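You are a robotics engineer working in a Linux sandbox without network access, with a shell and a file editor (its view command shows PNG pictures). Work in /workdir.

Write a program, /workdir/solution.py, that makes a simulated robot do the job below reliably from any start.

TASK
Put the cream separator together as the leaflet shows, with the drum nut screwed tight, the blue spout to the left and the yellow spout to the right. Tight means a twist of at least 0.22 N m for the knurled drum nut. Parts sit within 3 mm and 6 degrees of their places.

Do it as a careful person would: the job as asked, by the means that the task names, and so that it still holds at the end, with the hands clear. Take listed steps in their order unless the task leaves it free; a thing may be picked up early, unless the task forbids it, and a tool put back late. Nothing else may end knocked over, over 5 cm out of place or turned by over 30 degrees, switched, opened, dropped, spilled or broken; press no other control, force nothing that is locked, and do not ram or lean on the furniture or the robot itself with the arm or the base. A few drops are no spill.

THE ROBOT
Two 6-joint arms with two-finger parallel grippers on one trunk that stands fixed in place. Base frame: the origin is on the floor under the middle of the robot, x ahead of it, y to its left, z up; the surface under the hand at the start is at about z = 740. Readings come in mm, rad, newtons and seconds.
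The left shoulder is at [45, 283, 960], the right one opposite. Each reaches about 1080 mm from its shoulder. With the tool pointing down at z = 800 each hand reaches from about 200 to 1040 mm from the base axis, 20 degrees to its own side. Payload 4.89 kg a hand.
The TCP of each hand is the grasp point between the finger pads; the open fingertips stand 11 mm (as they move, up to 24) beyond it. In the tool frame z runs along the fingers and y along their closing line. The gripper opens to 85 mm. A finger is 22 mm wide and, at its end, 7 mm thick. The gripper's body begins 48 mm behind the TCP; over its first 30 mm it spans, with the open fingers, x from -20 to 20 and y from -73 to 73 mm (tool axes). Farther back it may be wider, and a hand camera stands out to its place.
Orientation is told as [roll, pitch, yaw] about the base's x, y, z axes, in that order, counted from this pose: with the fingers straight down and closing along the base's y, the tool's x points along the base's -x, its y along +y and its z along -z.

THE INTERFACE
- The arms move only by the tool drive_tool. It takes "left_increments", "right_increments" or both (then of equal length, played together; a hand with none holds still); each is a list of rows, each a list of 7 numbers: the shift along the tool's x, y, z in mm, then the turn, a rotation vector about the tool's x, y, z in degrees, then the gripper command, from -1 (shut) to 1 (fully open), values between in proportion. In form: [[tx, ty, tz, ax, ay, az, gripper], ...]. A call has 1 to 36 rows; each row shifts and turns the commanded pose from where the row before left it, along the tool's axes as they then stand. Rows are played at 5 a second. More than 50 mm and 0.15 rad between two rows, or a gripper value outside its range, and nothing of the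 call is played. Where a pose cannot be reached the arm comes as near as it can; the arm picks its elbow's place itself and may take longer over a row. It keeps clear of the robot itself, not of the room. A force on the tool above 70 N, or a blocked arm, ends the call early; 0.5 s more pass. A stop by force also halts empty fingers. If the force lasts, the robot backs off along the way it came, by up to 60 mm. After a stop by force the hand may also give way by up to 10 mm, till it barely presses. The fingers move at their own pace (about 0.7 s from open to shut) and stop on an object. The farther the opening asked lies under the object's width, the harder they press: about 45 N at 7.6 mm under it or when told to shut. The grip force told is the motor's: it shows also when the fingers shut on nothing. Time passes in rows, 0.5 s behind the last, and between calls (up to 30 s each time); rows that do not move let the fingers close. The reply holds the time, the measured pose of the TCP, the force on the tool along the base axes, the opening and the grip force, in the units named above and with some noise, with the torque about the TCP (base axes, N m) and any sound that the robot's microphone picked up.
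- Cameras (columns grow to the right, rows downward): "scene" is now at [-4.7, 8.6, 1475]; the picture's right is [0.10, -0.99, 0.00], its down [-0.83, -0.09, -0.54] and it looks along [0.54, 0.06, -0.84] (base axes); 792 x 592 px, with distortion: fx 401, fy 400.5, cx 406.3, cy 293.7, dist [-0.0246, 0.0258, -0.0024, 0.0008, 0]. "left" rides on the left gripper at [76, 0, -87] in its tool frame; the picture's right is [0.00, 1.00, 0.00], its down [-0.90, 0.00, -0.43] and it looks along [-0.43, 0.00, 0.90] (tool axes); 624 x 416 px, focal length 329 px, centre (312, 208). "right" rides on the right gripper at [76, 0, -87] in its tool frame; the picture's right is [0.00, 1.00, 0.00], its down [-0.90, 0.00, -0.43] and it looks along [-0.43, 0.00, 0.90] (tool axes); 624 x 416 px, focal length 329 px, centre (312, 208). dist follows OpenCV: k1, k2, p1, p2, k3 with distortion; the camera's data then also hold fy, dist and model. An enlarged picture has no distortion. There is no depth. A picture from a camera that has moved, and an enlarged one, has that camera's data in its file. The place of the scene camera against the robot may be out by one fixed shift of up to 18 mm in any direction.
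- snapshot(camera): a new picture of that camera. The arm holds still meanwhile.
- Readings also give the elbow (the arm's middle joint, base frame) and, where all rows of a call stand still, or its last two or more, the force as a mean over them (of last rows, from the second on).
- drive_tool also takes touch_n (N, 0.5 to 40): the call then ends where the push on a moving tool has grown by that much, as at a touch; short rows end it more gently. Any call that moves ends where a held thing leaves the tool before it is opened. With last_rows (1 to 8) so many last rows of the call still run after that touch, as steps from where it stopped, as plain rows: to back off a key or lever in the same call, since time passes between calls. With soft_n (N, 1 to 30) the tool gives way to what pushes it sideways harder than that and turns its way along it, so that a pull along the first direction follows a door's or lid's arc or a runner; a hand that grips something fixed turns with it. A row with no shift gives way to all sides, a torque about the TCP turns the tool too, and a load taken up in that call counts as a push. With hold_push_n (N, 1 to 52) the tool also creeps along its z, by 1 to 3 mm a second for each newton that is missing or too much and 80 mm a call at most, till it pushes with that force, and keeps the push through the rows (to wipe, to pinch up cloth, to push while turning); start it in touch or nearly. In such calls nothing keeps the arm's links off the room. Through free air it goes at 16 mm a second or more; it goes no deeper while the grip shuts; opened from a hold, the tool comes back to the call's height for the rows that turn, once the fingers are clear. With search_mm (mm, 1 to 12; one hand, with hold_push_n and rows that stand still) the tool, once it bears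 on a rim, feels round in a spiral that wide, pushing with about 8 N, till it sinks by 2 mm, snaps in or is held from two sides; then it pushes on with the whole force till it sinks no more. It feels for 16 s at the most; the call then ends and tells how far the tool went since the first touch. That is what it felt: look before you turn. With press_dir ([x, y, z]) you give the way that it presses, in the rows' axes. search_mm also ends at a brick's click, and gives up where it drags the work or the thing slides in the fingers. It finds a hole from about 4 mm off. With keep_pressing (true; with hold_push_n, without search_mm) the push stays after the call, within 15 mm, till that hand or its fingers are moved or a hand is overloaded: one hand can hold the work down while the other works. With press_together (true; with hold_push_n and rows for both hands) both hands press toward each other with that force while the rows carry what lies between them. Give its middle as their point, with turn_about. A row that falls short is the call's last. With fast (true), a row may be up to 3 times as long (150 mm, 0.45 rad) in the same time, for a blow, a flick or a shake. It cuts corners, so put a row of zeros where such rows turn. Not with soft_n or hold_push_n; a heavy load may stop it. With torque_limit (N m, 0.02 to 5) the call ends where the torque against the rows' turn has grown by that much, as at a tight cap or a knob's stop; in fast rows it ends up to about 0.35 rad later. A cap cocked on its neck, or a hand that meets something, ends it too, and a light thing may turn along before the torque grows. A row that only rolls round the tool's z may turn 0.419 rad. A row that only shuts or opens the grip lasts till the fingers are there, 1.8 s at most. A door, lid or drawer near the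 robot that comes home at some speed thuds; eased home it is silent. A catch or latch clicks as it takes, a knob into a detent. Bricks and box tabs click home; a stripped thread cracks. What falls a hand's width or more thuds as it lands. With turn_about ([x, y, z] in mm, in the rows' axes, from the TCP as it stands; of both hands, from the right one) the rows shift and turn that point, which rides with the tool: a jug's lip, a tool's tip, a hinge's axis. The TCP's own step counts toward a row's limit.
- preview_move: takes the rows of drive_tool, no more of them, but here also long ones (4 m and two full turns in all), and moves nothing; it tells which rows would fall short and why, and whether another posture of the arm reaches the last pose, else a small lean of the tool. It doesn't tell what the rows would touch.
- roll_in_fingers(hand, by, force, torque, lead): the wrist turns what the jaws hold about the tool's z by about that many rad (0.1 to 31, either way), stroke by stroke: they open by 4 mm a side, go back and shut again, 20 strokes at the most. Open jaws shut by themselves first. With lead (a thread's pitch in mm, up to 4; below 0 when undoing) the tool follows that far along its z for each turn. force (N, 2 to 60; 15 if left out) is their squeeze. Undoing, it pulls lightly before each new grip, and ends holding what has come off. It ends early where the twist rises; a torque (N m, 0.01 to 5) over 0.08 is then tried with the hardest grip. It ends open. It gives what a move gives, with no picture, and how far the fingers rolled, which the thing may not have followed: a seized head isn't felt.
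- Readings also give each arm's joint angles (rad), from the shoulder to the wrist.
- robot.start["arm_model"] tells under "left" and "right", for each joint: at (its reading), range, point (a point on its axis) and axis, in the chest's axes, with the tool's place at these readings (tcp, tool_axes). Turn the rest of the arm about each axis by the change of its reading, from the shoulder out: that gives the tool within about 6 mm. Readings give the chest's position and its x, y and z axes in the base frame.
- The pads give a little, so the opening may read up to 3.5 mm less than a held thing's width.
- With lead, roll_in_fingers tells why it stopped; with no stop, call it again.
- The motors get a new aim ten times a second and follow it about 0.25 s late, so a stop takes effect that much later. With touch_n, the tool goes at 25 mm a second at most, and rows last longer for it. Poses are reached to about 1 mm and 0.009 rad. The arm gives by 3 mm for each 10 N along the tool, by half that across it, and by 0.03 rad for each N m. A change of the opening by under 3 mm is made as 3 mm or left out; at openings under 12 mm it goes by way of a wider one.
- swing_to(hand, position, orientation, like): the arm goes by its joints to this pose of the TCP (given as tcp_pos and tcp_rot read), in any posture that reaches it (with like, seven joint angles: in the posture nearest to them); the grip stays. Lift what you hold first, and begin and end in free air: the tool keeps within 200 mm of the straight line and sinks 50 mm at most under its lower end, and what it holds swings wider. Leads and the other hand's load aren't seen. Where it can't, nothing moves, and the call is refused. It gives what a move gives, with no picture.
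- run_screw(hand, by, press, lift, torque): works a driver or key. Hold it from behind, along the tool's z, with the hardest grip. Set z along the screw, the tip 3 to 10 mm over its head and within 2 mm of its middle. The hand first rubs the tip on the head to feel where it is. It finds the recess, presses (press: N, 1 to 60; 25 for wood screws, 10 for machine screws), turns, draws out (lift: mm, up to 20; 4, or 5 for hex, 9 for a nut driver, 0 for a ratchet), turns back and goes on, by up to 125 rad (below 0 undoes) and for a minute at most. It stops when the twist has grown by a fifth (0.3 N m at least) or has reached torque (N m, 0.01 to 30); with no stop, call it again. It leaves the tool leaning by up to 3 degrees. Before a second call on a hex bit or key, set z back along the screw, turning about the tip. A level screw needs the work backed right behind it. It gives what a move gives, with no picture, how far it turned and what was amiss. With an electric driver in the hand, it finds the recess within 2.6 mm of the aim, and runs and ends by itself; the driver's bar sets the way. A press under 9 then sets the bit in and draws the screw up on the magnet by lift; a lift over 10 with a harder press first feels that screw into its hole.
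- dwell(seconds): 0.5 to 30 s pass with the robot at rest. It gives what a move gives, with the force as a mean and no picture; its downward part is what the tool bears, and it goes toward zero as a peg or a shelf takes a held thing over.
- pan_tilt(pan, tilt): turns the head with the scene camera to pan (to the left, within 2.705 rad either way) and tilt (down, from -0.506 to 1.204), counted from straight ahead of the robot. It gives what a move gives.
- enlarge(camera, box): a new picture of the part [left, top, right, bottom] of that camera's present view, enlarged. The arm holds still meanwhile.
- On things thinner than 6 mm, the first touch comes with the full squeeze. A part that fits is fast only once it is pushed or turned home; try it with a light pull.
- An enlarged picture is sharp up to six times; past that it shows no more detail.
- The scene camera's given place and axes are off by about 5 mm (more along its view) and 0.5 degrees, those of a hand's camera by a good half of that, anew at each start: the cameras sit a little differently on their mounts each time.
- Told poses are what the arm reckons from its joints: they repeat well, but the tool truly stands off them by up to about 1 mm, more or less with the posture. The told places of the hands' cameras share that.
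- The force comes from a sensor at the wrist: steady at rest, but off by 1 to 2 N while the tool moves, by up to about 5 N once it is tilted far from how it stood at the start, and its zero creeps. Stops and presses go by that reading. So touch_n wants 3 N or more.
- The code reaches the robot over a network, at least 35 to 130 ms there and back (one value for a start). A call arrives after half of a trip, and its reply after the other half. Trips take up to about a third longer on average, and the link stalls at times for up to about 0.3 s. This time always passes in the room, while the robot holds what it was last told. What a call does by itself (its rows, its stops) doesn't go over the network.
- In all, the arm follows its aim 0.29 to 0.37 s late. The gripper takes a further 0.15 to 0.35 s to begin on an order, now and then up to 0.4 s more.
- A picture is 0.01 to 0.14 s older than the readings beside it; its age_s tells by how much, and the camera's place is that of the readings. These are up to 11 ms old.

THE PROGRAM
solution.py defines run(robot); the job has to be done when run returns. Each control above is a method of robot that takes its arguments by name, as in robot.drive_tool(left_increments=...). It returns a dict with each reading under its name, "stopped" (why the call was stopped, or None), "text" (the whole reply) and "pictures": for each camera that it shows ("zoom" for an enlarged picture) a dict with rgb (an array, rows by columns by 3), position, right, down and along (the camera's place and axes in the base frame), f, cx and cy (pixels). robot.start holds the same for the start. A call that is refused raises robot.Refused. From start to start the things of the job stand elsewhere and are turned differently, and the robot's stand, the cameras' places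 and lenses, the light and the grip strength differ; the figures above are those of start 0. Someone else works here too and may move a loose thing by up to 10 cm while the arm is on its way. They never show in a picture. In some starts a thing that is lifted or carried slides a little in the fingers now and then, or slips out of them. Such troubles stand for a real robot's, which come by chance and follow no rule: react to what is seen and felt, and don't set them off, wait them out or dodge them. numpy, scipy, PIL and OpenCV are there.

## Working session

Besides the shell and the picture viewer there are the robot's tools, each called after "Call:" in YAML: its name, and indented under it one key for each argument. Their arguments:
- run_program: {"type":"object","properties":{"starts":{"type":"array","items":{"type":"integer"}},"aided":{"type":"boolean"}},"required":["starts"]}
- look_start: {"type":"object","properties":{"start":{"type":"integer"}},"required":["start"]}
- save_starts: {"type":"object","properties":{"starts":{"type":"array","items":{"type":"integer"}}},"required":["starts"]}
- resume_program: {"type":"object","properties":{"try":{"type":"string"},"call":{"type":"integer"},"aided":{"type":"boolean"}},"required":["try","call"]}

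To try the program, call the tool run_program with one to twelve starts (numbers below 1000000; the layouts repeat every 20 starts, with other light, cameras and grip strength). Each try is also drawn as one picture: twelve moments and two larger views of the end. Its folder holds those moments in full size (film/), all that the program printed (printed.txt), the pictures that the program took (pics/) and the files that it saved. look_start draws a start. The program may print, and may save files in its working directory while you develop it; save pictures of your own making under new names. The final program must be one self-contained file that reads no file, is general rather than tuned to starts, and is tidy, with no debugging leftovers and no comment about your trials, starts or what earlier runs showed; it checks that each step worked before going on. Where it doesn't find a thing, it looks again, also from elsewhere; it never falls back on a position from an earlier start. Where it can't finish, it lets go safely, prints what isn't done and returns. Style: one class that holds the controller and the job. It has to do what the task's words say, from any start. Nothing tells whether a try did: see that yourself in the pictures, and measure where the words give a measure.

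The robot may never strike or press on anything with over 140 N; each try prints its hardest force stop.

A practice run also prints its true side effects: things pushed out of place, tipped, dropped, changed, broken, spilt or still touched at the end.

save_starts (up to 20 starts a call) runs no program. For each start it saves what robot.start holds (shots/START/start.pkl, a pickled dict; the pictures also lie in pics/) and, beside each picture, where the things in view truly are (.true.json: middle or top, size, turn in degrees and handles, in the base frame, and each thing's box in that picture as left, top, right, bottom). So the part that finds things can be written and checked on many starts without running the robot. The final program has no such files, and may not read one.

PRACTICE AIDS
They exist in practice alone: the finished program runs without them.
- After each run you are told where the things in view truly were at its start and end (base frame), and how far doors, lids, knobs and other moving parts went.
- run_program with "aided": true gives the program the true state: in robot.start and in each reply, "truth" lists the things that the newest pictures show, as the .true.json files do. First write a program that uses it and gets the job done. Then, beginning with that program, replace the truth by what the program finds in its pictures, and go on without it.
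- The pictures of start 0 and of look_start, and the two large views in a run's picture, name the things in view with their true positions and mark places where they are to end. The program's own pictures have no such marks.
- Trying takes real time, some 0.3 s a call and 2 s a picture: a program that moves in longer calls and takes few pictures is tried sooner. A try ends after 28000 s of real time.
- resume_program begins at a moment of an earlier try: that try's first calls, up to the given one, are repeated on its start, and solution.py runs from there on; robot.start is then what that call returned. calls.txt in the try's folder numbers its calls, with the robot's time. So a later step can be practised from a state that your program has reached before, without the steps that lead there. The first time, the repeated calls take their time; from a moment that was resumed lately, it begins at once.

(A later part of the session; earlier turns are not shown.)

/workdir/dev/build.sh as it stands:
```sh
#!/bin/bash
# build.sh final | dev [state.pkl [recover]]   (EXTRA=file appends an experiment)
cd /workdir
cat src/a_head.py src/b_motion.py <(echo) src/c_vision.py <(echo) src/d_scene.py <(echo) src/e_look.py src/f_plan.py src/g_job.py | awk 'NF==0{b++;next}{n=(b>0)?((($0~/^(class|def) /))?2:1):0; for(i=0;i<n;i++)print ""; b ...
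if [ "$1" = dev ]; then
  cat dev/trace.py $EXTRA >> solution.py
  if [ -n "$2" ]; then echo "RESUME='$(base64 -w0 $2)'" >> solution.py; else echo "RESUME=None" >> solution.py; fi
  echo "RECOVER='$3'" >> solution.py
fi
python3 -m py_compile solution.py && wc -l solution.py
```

```bash
cd /workdir && dev/build.sh final && cp solution.py final_059.py && rm -rf src_v6 && cp -r src src_v6 && md5sum solution.py && awk 'length>100' solution.py | wc -l && (python3 -m pyflakes solution.py 2>&1 | head) ; grep -n "open(\|truth\|pickle\|\.pkl\|Traced" solution.py; grep -n "^class \|^def " solution.py; grep -n "#" solution.py | grep -v -- "-----" | cut -c1-130
```

```text
1760 solution.py
0bd90da322c4703ab61529ed8dbdea11  solution.py
0
python3.13: No module named pyflakes
177:class SeparatorJob:
1759:def run(robot):
33:# Where a hand's camera looks at the motor from: distance, yaw, tilt and offset to the side.
37:# Colours against the table's, as logarithms (brightness, red over green, blue over green),
38:# and how far each may stray.
52:# body: the outline of the half section as (radius, height). rings: its edges that a picture shows.
53:# tints: rings of known colour. bar: (radius, height, half width) along the tube, lugs or notches.
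54:# rests: the heights over the table at which it may lie. plain: how well its rings match in a good
55:# picture. The most distinct parts come first.
121:# The usual grip. height: of the fingertips over the part's foot. wall: the radius of the wall that
122:# is pinched, or 0 for a grip across the axis. tilts: of the tool. width, opening, release: the
123:# fingers' gap on the part, before and after.
124:# For a part that is hemmed in or has fallen over: other grips as (wall, height, width), and leans
125:# at which it may be left on the table: first those from which it rights itself, then its side.
153:# In the finished separator. height: of the part's foot over the table. on: the part that centres
154:# it. shows: the least evidence in a picture that it is there. lean: the most when it is seated.
266:            # The aim is known only by reckoning, so it is drawn toward the readings.
796:        # The stopper's head looks like the hole in any disc, so it comes last.
1274:                # A seal that lies askew is pinched on its high side, where nothing is under it.
1305:        # The drying board is avoided unless the part may lie on it or be propped up by it.
1315:            # A part that lies against another one may stay that close to it.
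1411:        # A part that is moved only to make room has to go well farther off.
1483:        # The base always shows a notch, a spout its tube only on the camera's side of the hand.
1510:            # The palm meets the spindle before the lowest discs are down; they slide the rest.
1541:            # Upside down, the nut slides over the thread. It is turned over on the table.
1579:            # A spout is freed of the hand's push first, so that it settles by its own weight.
1673:            # The lugs look the same after half a turn, so one push goes a sixth at the most.
```

Call:
run_program:
  starts: [1052,1053,1054,1055,1056,1057,1058,1059,1060,1061,1062,1063]

```text
start 1052: the program ran to its end; ended at 750 s after 363 calls; force stops 0; side effects: none; picture: runs/059_start1052/film.png
truly, at the start (base frame, mm): separator motor middle [566.0, 142.0, 792.0], turned -93.0 degrees; drum base middle [470.0, -42.0, 799.0], turned -3.0 degrees; rubber seal middle [379.0, 218.0, 759.0], turned -96.0 degrees; cone disc middle [635.0, -8.0, 753.0], turned 81.0 degrees; cone disc middle [608.0, -93.0, 753.0], turned -2.0 degrees; cone disc middle [524.0, -153.0, 753.0], turned -79.0 degrees; cone disc middle [748.0, 240.0, 753.0], turned 171.0 degrees; cone disc middle [699.0, -135.0, 753.0], turned -109.0 degrees; cone disc middle [691.0, -239.0, 753.0], turned 137.0 degrees; parting disc middle [782.0, -371.0, 755.0], turned -38.0 degrees; drum hood middle [564.0, -273.0, 786.0], turned -88.0 degrees; skim milk spout middle [465.0, 522.0, 777.0], turned 78.0 degrees; cream spout middle [402.0, -231.0, 763.0], turned -86.0 degrees; float chamber middle [585.0, 325.0, 771.0], turned -90.0 degrees; float middle [480.0, 272.0, 752.0], turned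 88.0 degrees; milk bowl middle [669.0, 530.0, 781.0], turned 170.0 degrees
truly, at the end (base frame, mm): separator motor middle [566.0, 142.0, 792.0], turned -93.0 degrees; drum base middle [566.0, 143.0, 873.0], turned 88.0 degrees; drum hood middle [566.0, 143.0, 874.0], turned -87.0 degrees; skim milk spout middle [567.0, 172.0, 875.0], turned 89.0 degrees; cream spout middle [567.0, 114.0, 907.0], turned -88.0 degrees; float chamber middle [566.0, 142.0, 941.0], turned -105.0 degrees; float middle [566.0, 142.0, 953.0], turned 87.0 degrees; milk bowl middle [566.0, 143.0, 1005.0], turned 171.0 degrees; milk stopper middle [565.0, 142.0, 1023.0], turned -96.0 degrees; knurled drum nut middle [566.0, 143.0, 927.0], turned -42.0 degrees; drying board middle [383.0, 250.0, 751.0], turned -96.0 degrees
Trouble: the blue spout is not on its seat.
The separator is assembled.

start 1053: the program ran to its end; ended at 737 s after 362 calls; force stops 0; side effects: none; picture: runs/059_start1053/film.png
truly, at the start (base frame, mm): separator motor middle [453.0, 145.0, 792.0], turned -92.0 degrees; drum base middle [284.0, -30.0, 799.0], turned -85.0 degrees; rubber seal middle [305.0, 223.0, 759.0], turned -92.0 degrees; cone disc middle [395.0, -11.0, 753.0], turned -100.0 degrees; cone disc middle [609.0, -64.0, 753.0], turned 88.0 degrees; cone disc middle [435.0, -205.0, 753.0], turned -123.0 degrees; cone disc middle [640.0, 199.0, 753.0], turned -167.0 degrees; cone disc middle [600.0, -152.0, 753.0], turned -19.0 degrees; cone disc middle [476.0, 14.0, 753.0], turned 84.0 degrees; parting disc middle [602.0, -336.0, 755.0], turned -40.0 degrees; drum hood middle [435.0, -358.0, 786.0], turned -70.0 degrees; skim milk spout middle [309.0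, 450.0, 777.0], turned 93.0 degrees; cream spout middle [301.0, -246.0, 763.0], turned -89.0 degrees; float chamber middle [483.0, 321.0, 771.0], turned -73.0 degrees; float middle [621.0, 378.0, 752.0], turned -94.0 degrees; milk bowl middle [550.0, 612.0, 781.0], turned -47.0 degrees
truly, at the end (base frame, mm): separator motor middle [453.0, 145.0, 792.0], turned -92.0 degrees; drum base middle [453.0, 144.0, 873.0], turned -92.0 degrees; rubber seal middle [452.0, 145.0, 825.0], turned -64.0 degrees; cone disc middle [453.0, 144.0, 848.0], turned -106.0 degrees; cone disc middle [452.0, 144.0, 864.0], turned 88.0 degrees; cone disc middle [452.0, 144.0, 880.0], turned -124.0 degrees; cone disc middle [452.0, 144.0, 856.0], turned -167.0 degrees; cone disc middle [452.0, 144.0, 872.0], turned -17.0 degrees; cone disc middle [453.0, 144.0, 840.0], turned 103.0 degrees; skim milk spout middle [453.0, 175.0, 875.0], turned 89.0 degrees; cream spout middle [452.0, 116.0, 907.0], turned -90.0 degrees; float chamber middle [453.0, 145.0, 941.0], turned -73.0 degrees; float middle [454.0, 144.0, 953.0], turned -95.0 degrees; milk bowl middle [453.0, 145.0, 1005.0], turned -36.0 degrees; milk stopper middle [453.0, 145.0, 1023.0], turned -92.0 degrees; knurled drum nut middle [453.0, 144.0, 927.0], turned -40.0 degrees
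Trouble: stopped in row 5 (right hand): the held thing left the tool; the commanded pose is now the measured one.
The separator is assembled.

start 1054: the program ran to its end; ended at 743 s after 357 calls; force stops 0; side effects: none; picture: runs/059_start1054/film.png
truly, at the start (base frame, mm): separator motor middle [567.0, 42.0, 792.0], turned -89.0 degrees; drum base middle [458.0, -117.0, 799.0], turned -92.0 degrees; rubber seal middle [422.0, 92.0, 759.0], turned -92.0 degrees; cone disc middle [567.0, -95.0, 753.0], turned -92.0 degrees; cone disc middle [567.0, -189.0, 753.0], turned -99.0 degrees; cone disc middle [540.0, -296.0, 753.0], turned -75.0 degrees; cone disc middle [713.0, 76.0, 753.0], turned 103.0 degrees; cone disc middle [717.0, -174.0, 753.0], turned 111.0 degrees; cone disc middle [698.0, -297.0, 753.0], turned -107.0 degrees; parting disc middle [718.0, -407.0, 755.0], turned 129.0 degrees; drum hood middle [557.0, -420.0, 786.0], turned 108.0 degrees; skim milk spout middle [414.0, 391.0, 777.0], turned 93.0 degrees; cream spout middle [398.0, -321.0, 763.0], turned -88.0 degrees; float chamber middle [599.0, 239.0, 771.0], turned -82.0 degrees; float middle [756.0, 221.0, 752.0], turned -159.0 degrees; milk bowl middle [680.0, 458.0, 781.0], turned -173.0 degrees
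truly, at the end (base frame, mm): separator motor middle [567.0, 42.0, 792.0], turned -89.0 degrees; drum base middle [567.0, 42.0, 873.0], turned -88.0 degrees; rubber seal middle [567.0, 42.0, 825.0], turned -63.0 degrees; parting disc middle [567.0, 42.0, 890.0], turned 133.0 degrees; drum hood middle [567.0, 42.0, 874.0], turned 106.0 degrees; skim milk spout middle [566.0, 71.0, 875.0], turned 91.0 degrees; cream spout middle [569.0, 14.0, 907.0], turned -86.0 degrees; float chamber middle [566.0, 42.0, 941.0], turned -98.0 degrees; milk bowl middle [566.0, 43.0, 1005.0], turned -173.0 degrees; milk stopper middle [566.0, 43.0, 1023.0], turned -92.0 degrees; knurled drum nut middle [567.0, 42.0, 927.0], turned 136.0 degrees; drying board middle [423.0, 124.0, 751.0], turned -92.0 degrees
Trouble: stopped in row 12 (right hand): the held thing left the tool; the commanded pose is now the measured one.
The separator is assembled.

start 1055: the program ran to its end; ended at 723 s after 343 calls; force stops 0; side effects: none; picture: runs/059_start1055/film.png
truly, at the start (base frame, mm): separator motor middle [470.0, 100.0, 792.0], turned -90.0 degrees; drum base middle [304.0, -73.0, 799.0], turned 31.0 degrees; rubber seal middle [291.0, 169.0, 759.0], turned -104.0 degrees; cone disc middle [478.0, -48.0, 753.0], turned -129.0 degrees; cone disc middle [461.0, -153.0, 753.0], turned -86.0 degrees; cone disc middle [467.0, -235.0, 753.0], turned -89.0 degrees; cone disc middle [655.0, 67.0, 753.0], turned 169.0 degrees; cone disc middle [607.0, -51.0, 753.0], turned 180.0 degrees; cone disc middle [407.0, -453.0, 753.0], turned -98.0 degrees; parting disc middle [596.0, -177.0, 755.0], turned -33.0 degrees; drum hood middle [449.0, -320.0, 786.0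], turned -92.0 degrees; skim milk spout middle [291.0, 451.0, 777.0], turned -100.0 degrees; cream spout middle [307.0, -292.0, 763.0], turned -85.0 degrees; float chamber middle [569.0, 288.0, 771.0], turned 177.0 degrees; float middle [404.0, 230.0, 752.0], turned 106.0 degrees; milk bowl middle [541.0, 512.0, 781.0], turned -70.0 degrees
truly, at the end (base frame, mm): separator motor middle [470.0, 100.0, 792.0], turned -90.0 degrees; drum hood middle [470.0, 101.0, 874.0], turned -91.0 degrees; skim milk spout middle [471.0, 130.0, 875.0], turned 90.0 degrees; cream spout middle [470.0, 71.0, 907.0], turned -90.0 degrees; float chamber middle [469.0, 100.0, 941.0], turned 177.0 degrees; float middle [470.0, 100.0, 953.0], turned 106.0 degrees; milk bowl middle [468.0, 99.0, 1005.0], turned -71.0 degrees; milk stopper middle [468.0, 99.0, 1023.0], turned -104.0 degrees; drying board middle [299.0, 200.0, 751.0], turned -104.0 degrees
The separator is assembled.

start 1056: the program ran to its end; ended at 698 s after 346 calls; force stops 0; side effects: none; picture: runs/059_start1056/film.png
truly, at the start (base frame, mm): separator motor middle [556.0, 88.0, 792.0], turned -77.0 degrees; drum base middle [382.0, 29.0, 799.0], turned -176.0 degrees; rubber seal middle [384.0, 152.0, 759.0], turned -91.0 degrees; cone disc middle [607.0, -124.0, 753.0], turned 0.0 degrees; cone disc middle [734.0, -309.0, 753.0], turned -178.0 degrees; cone disc middle [550.0, -207.0, 753.0], turned -96.0 degrees; cone disc middle [712.0, 140.0, 753.0], turned -139.0 degrees; cone disc middle [704.0, -65.0, 753.0], turned -45.0 degrees; cone disc middle [718.0, -201.0, 753.0], turned -102.0 degrees; parting disc middle [532.0, -314.0, 755.0], turned 164.0 degrees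; drum hood middle [650.0, -409.0, 786.0], turned -90.0 degrees; skim milk spout middle [410.0, 351.0, 777.0], turned -4.0 degrees; cream spout middle [407.0, -273.0, 763.0], turned -94.0 degrees; float chamber middle [585.0, 275.0, 771.0], turned -90.0 degrees; float middle [699.0, 235.0, 752.0], turned -11.0 degrees; milk bowl middle [740.0, 538.0, 781.0], turned 41.0 degrees
truly, at the end (base frame, mm): separator motor middle [557.0, 89.0, 792.0], turned -91.0 degrees; rubber seal middle [556.0, 89.0, 825.0], turned -60.0 degrees; cone disc middle [557.0, 88.0, 848.0], turned -42.0 degrees; skim milk spout middle [557.0, 117.0, 875.0], turned 90.0 degrees; cream spout middle [557.0, 59.0, 907.0], turned -90.0 degrees; float chamber middle [557.0, 88.0, 941.0], turned -105.0 degrees; milk bowl middle [557.0, 88.0, 1005.0], turned 41.0 degrees; milk stopper middle [557.0, 88.0, 1023.0], turned -91.0 degrees; drying board middle [385.0, 184.0, 751.0], turned -91.0 degrees
The separator is assembled.

start 1057: the program ran to its end; ended at 708 s after 360 calls; force stops 0; side effects: none; picture: runs/059_start1057/film.png
truly, at the start (base frame, mm): separator motor middle [525.0, 153.0, 792.0], turned -91.0 degrees; drum base middle [426.0, -37.0, 799.0], turned -63.0 degrees; rubber seal middle [343.0, 156.0, 759.0], turned -94.0 degrees; cone disc middle [609.0, -105.0, 753.0], turned -80.0 degrees; cone disc middle [626.0, -212.0, 753.0], turned -32.0 degrees; cone disc middle [579.0, -363.0, 753.0], turned 88.0 degrees; cone disc middle [557.0, 6.0, 753.0], turned -52.0 degrees; cone disc middle [698.0, 187.0, 753.0], turned -12.0 degrees; cone disc middle [486.0, -190.0, 753.0], turned 97.0 degrees; parting disc middle [464.0, -380.0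, 755.0], turned -5.0 degrees; drum hood middle [492.0, -280.0, 786.0], turned -90.0 degrees; skim milk spout middle [421.0, 424.0, 777.0], turned 175.0 degrees; cream spout middle [358.0, -227.0, 763.0], turned -85.0 degrees; float chamber middle [628.0, 323.0, 771.0], turned -93.0 degrees; float middle [481.0, 305.0, 752.0], turned -164.0 degrees; milk bowl middle [643.0, 526.0, 781.0], turned -10.0 degrees
truly, at the end (base frame, mm): separator motor middle [525.0, 153.0, 792.0], turned -91.0 degrees; drum base middle [525.0, 153.0, 873.0], turned -90.0 degrees; rubber seal middle [524.0, 153.0, 825.0], turned -78.0 degrees; drum hood middle [525.0, 153.0, 874.0], turned -89.0 degrees; skim milk spout middle [525.0, 182.0, 875.0], turned 89.0 degrees; cream spout middle [525.0, 124.0, 907.0], turned -91.0 degrees; float chamber middle [525.0, 153.0, 941.0], turned -93.0 degrees; float middle [525.0, 153.0, 953.0], turned -164.0 degrees; milk bowl middle [525.0, 153.0, 1005.0], turned -10.0 degrees; milk stopper middle [524.0, 153.0, 1023.0], turned -95.0 degrees; knurled drum nut middle [525.0, 153.0, 927.0], turned 0.0 degrees; drying board middle [345.0, 188.0, 751.0], turned -94.0 degrees
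Trouble: stopped in row 6 (right hand): the held thing left the tool; the commanded pose is now the measured one.
The separator is assembled.

start 1058: the program ran to its end; ended at 667 s after 331 calls; force stops 0; side effects: none; picture: runs/059_start1058/film.png
truly, at the start (base frame, mm): separator motor middle [546.0, 147.0, 792.0], turned -91.0 degrees; drum base middle [434.0, -30.0, 799.0], turned -95.0 degrees; rubber seal middle [392.0, 228.0, 759.0], turned -98.0 degrees; cone disc middle [600.0, 1.0, 753.0], turned -66.0 degrees; cone disc middle [580.0, -96.0, 753.0], turned -89.0 degrees; cone disc middle [567.0, -178.0, 753.0], turned -96.0 degrees; cone disc middle [720.0, 175.0, 753.0], turned 1.0 degrees; cone disc middle [695.0, -101.0, 753.0], turned 179.0 degrees; cone disc middle [659.0, -179.0, 753.0], turned -89.0 degrees; parting disc middle [664.0, -307.0, 755.0], turned 121.0 degrees; drum hood middle [542.0, -280.0, 786.0], turned -90.0 degrees; skim milk spout middle [421.0, 518.0, 777.0], turned -101.0 degrees; cream spout middle [414.0, -255.0, 763.0], turned -95.0 degrees; float chamber middle [585.0, 325.0, 771.0], turned -90.0 degrees; float middle [487.0, 275.0, 752.0], turned -90.0 degrees; milk bowl middle [761.0, 490.0, 781.0], turned 87.0 degrees
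truly, at the end (base frame, mm): separator motor middle [546.0, 147.0, 792.0], turned -91.0 degrees; drum base middle [546.0, 147.0, 873.0], turned -90.0 degrees; rubber seal middle [546.0, 148.0, 825.0], turned -70.0 degrees; cone disc middle [546.0, 148.0, 856.0], turned -88.0 degrees; cone disc middle [546.0, 148.0, 872.0], turned -110.0 degrees; cone disc middle [546.0, 148.0, 848.0], turned 1.0 degrees; cone disc middle [546.0, 148.0, 880.0], turned -88.0 degrees; skim milk spout middle [548.0, 176.0, 875.0], turned 89.0 degrees; cream spout middle [546.0, 118.0, 907.0], turned -91.0 degrees; float chamber middle [547.0, 147.0, 941.0], turned -105.0 degrees; float middle [547.0, 147.0, 953.0], turned -90.0 degrees; milk bowl middle [547.0, 147.0, 1005.0], turned 87.0 degrees; milk stopper middle [547.0, 147.0, 1023.0], turned -98.0 degrees; knurled drum nut middle [546.0, 147.0, 927.0], turned 62.0 degrees; drying board middle [396.0, 260.0, 751.0], turned -98.0 degrees
The separator is assembled.

start 1059: the program ran to its end; ended at 708 s after 341 calls; force stops 0; side effects: none; picture: runs/059_start1059/film.png
truly, at the start (base frame, mm): separator motor middle [470.0, 150.0, 792.0], turned -90.0 degrees; drum base middle [300.0, -34.0, 799.0], turned 93.0 degrees; rubber seal middle [279.0, 159.0, 759.0], turned -96.0 degrees; cone disc middle [645.0, 190.0, 753.0], turned 170.0 degrees; cone disc middle [481.0, -143.0, 753.0], turned 162.0 degrees; cone disc middle [458.0, -17.0, 753.0], turned -161.0 degrees; cone disc middle [599.0, -44.0, 753.0], turned -6.0 degrees; cone disc middle [587.0, -146.0, 753.0], turned -173.0 degrees; cone disc middle [575.0, -239.0, 753.0], turned 55.0 degrees; parting disc middle [529.0, -393.0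, 755.0], turned -15.0 degrees; drum hood middle [465.0, -246.0, 786.0], turned -113.0 degrees; skim milk spout middle [308.0, 526.0, 777.0], turned -77.0 degrees; cream spout middle [329.0, -265.0, 763.0], turned -86.0 degrees; float chamber middle [502.0, 360.0, 771.0], turned -96.0 degrees; float middle [656.0, 328.0, 752.0], turned 0.0 degrees; milk bowl middle [549.0, 563.0, 781.0], turned 169.0 degrees
truly, at the end (base frame, mm): separator motor middle [470.0, 150.0, 792.0], turned -90.0 degrees; skim milk spout middle [470.0, 179.0, 875.0], turned 91.0 degrees; cream spout middle [470.0, 121.0, 907.0], turned -90.0 degrees; float chamber middle [470.0, 150.0, 941.0], turned -95.0 degrees; milk bowl middle [470.0, 150.0, 1005.0], turned 169.0 degrees; milk stopper middle [470.0, 150.0, 1023.0], turned -96.0 degrees; drying board middle [283.0, 191.0, 751.0], turned -96.0 degrees
The separator is assembled.

start 1060: the program ran to its end; ended at 737 s after 367 calls; force stops 0; side effects: none; picture: runs/059_start1060/film.png
truly, at the start (base frame, mm): separator motor middle [470.0, 100.0, 792.0], turned -90.0 degrees; drum base middle [295.0, -92.0, 799.0], turned -84.0 degrees; rubber seal middle [273.0, 176.0, 759.0], turned -95.0 degrees; cone disc middle [456.0, -133.0, 753.0], turned -81.0 degrees; cone disc middle [608.0, -107.0, 753.0], turned 73.0 degrees; cone disc middle [472.0, -225.0, 753.0], turned -77.0 degrees; cone disc middle [559.0, -359.0, 753.0], turned -50.0 degrees; cone disc middle [611.0, 94.0, 753.0], turned 35.0 degrees; cone disc middle [612.0, -256.0, 753.0], turned 150.0 degrees; parting disc middle [516.0, -473.0, 755.0], turned -49.0 degrees; drum hood middle [443.0, -322.0, 786.0], turned -89.0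 degrees; skim milk spout middle [310.0, 429.0, 777.0], turned 93.0 degrees; cream spout middle [299.0, -271.0, 763.0], turned -87.0 degrees; float chamber middle [584.0, 266.0, 771.0], turned -5.0 degrees; float middle [427.0, 423.0, 752.0], turned -173.0 degrees; milk bowl middle [596.0, 506.0, 781.0], turned 113.0 degrees
truly, at the end (base frame, mm): separator motor middle [470.0, 100.0, 792.0], turned -90.0 degrees; drum base middle [470.0, 100.0, 873.0], turned -90.0 degrees; drum hood middle [470.0, 101.0, 874.0], turned -90.0 degrees; skim milk spout middle [470.0, 129.0, 875.0], turned 90.0 degrees; cream spout middle [470.0, 71.0, 907.0], turned -90.0 degrees; float chamber middle [470.0, 100.0, 941.0], turned -5.0 degrees; float middle [470.0, 101.0, 953.0], turned -174.0 degrees; milk bowl middle [470.0, 100.0, 1005.0], turned 109.0 degrees; milk stopper middle [470.0, 100.0, 1023.0], turned -95.0 degrees; knurled drum nut middle [470.0, 100.0, 927.0], turned -26.0 degrees; drying board middle [275.0, 208.0, 751.0], turned -95.0 degrees
Trouble: stopped in row 6 (left hand): the held thing left the tool; the commanded pose is now the measured one.
The separator is assembled.

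start 1061: the program ran to its end; ended at 844 s after 424 calls; force stops 0; side effects: none; picture: runs/059_start1061/film.png
truly, at the start (base frame, mm): separator motor middle [470.0, 100.0, 792.0], turned -90.0 degrees; drum base middle [318.0, -71.0, 799.0], turned 28.0 degrees; rubber seal middle [274.0, 165.0, 759.0], turned -94.0 degrees; cone disc middle [471.0, -67.0, 753.0], turned -161.0 degrees; cone disc middle [611.0, 146.0, 753.0], turned 12.0 degrees; cone disc middle [453.0, -165.0, 753.0], turned -75.0 degrees; cone disc middle [591.0, -80.0, 753.0], turned 178.0 degrees; cone disc middle [603.0, 50.0, 753.0], turned 124.0 degrees; cone disc middle [583.0, -220.0, 753.0], turned -7.0 degrees; parting disc middle [583.0, -372.0, 755.0], turned 113.0 degrees; drum hood middle [438.0, -356.0, 786.0], turned -91.0 degrees; skim milk spout middle [418.0, 469.0, 777.0], turned 93.0 degrees; cream spout middle [308.0, -305.0, 763.0], turned -85.0 degrees; float chamber middle [499.0, 293.0, 771.0], turned -89.0 degrees; float middle [389.0, 220.0, 752.0], turned -96.0 degrees; milk bowl middle [725.0, 328.0, 781.0], turned -157.0 degrees
truly, at the end (base frame, mm): separator motor middle [470.0, 100.0, 792.0], turned -90.0 degrees; skim milk spout middle [469.0, 129.0, 875.0], turned 91.0 degrees; cream spout middle [470.0, 71.0, 907.0], turned -90.0 degrees; float chamber middle [470.0, 100.0, 941.0], turned -104.0 degrees; float middle [471.0, 100.0, 953.0], turned -111.0 degrees; milk bowl middle [470.0, 100.0, 1005.0], turned -157.0 degrees; milk stopper middle [470.0, 100.0, 1023.0], turned -94.0 degrees; drying board middle [276.0, 197.0, 751.0], turned -94.0 degrees
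Trouble: stopped in row 5 (right hand): the held thing left the tool; the commanded pose is now the measured one.
Trouble: stopped in row 12 (right hand): the held thing left the tool; the commanded pose is now the measured one.
Trouble: stopped in row 5 (left hand): the held thing left the tool; the commanded pose is now the measured one.
The separator is assembled.

start 1062: the program ran to its end; ended at 714 s after 358 calls; force stops 0; side effects: none; picture: runs/059_start1062/film.png
truly, at the start (base frame, mm): separator motor middle [557.0, 90.0, 792.0], turned 177.0 degrees; drum base middle [340.0, -84.0, 799.0], turned -91.0 degrees; rubber seal middle [301.0, 125.0, 759.0], turned -92.0 degrees; cone disc middle [451.0, -63.0, 753.0], turned -83.0 degrees; cone disc middle [447.0, -149.0, 753.0], turned -78.0 degrees; cone disc middle [452.0, -239.0, 753.0], turned -84.0 degrees; cone disc middle [561.0, -52.0, 753.0], turned -90.0 degrees; cone disc middle [597.0, -137.0, 753.0], turned -89.0 degrees; cone disc middle [549.0, -226.0, 753.0], turned -91.0 degrees; parting disc middle [588.0, -325.0, 755.0], turned -100.0 degrees; drum hood middle [421.0, -418.0, 786.0], turned -78.0 degrees; skim milk spout middle [329.0, 410.0, 777.0], turned 94.0 degrees; cream spout middle [321.0, -248.0, 763.0], turned -88.0 degrees; float chamber middle [538.0, 306.0, 771.0], turned -107.0 degrees; float middle [397.0, 156.0, 752.0], turned -44.0 degrees; milk bowl middle [520.0, 528.0, 781.0], turned 9.0 degrees
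truly, at the end (base frame, mm): separator motor middle [556.0, 89.0, 792.0], turned -90.0 degrees; cone disc middle [555.0, 88.0, 848.0], turned -80.0 degrees; skim milk spout middle [555.0, 118.0, 875.0], turned 91.0 degrees; cream spout middle [556.0, 59.0, 907.0], turned -90.0 degrees; float chamber middle [555.0, 88.0, 941.0], turned -106.0 degrees; milk bowl middle [555.0, 88.0, 1005.0], turned 8.0 degrees; milk stopper middle [555.0, 88.0, 1023.0], turned -93.0 degrees; knurled drum nut middle [556.0, 88.0, 927.0], turned -149.0 degrees; drying board middle [303.0, 157.0, 751.0], turned -92.0 degrees
The separator is assembled.

start 1063: the program ran to its end; ended at 774 s after 388 calls; force stops 0; side effects: none; picture: runs/059_start1063/film.png
truly, at the start (base frame, mm): separator motor middle [504.0, 102.0, 792.0], turned -179.0 degrees; drum base middle [338.0, -59.0, 799.0], turned 39.0 degrees; rubber seal middle [295.0, 183.0, 759.0], turned -93.0 degrees; cone disc middle [456.0, -74.0, 753.0], turned -110.0 degrees; cone disc middle [461.0, -169.0, 753.0], turned 90.0 degrees; cone disc middle [450.0, -274.0, 753.0], turned -152.0 degrees; cone disc middle [589.0, -28.0, 753.0], turned -90.0 degrees; cone disc middle [545.0, -108.0, 753.0], turned -78.0 degrees; cone disc middle [583.0, -224.0, 753.0], turned -79.0 degrees; parting disc middle [561.0, -416.0, 755.0], turned 109.0 degrees; drum hood middle [392.0, -455.0, 786.0], turned -75.0 degrees; skim milk spout middle [309.0, 440.0, 777.0], turned 96.0 degrees; cream spout middle [321.0, -270.0, 763.0], turned -89.0 degrees; float chamber middle [578.0, 286.0, 771.0], turned -82.0 degrees; float middle [450.0, 282.0, 752.0], turned -1.0 degrees; milk bowl middle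 [514.0, 525.0, 781.0], turned -161.0 degrees
truly, at the end (base frame, mm): separator motor middle [504.0, 101.0, 792.0], turned -90.0 degrees; drum base middle [504.0, 100.0, 873.0], turned 91.0 degrees; rubber seal middle [504.0, 100.0, 825.0], turned -64.0 degrees; drum hood middle [504.0, 100.0, 874.0], turned -75.0 degrees; skim milk spout middle [503.0, 130.0, 875.0], turned 90.0 degrees; cream spout middle [504.0, 71.0, 907.0], turned -90.0 degrees; float chamber middle [504.0, 100.0, 941.0], turned -79.0 degrees; float middle [504.0, 100.0, 953.0], turned -1.0 degrees; milk bowl middle [505.0, 101.0, 1005.0], turned -161.0 degrees; milk stopper middle [504.0, 101.0, 1023.0], turned -93.0 degrees; knurled drum nut middle [504.0, 100.0, 927.0], turned -39.0 degrees; drying board middle [298.0, 211.0, 751.0], turned -93.0 degrees
Trouble: stopped in row 5 (right hand): the held thing left the tool; the commanded pose is now the measured one.
The separator is assembled.
```

```bash
cd /workdir; md5sum solution.py final_059.py; python3 dev/verify.py 059; ls runs/059_start1054 | head -20; grep -c roll_in_fingers runs/059_start*/calls.txt
```

```text
0bd90da322c4703ab61529ed8dbdea11  solution.py
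0bd90da322c4703ab61529ed8dbdea11  final_059.py
calls.txt
film
film.png
pics
printed.txt
solution.py
runs/059_start1052/calls.txt:3
runs/059_start1053/calls.txt:3
runs/059_start1054/calls.txt:3
runs/059_start1055/calls.txt:3
runs/059_start1056/calls.txt:3
runs/059_start1057/calls.txt:3
runs/059_start1058/calls.txt:3
runs/059_start1059/calls.txt:3
runs/059_start1060/calls.txt:3
runs/059_start1061/calls.txt:3
runs/059_start1062/calls.txt:3
runs/059_start1063/calls.txt:3
```

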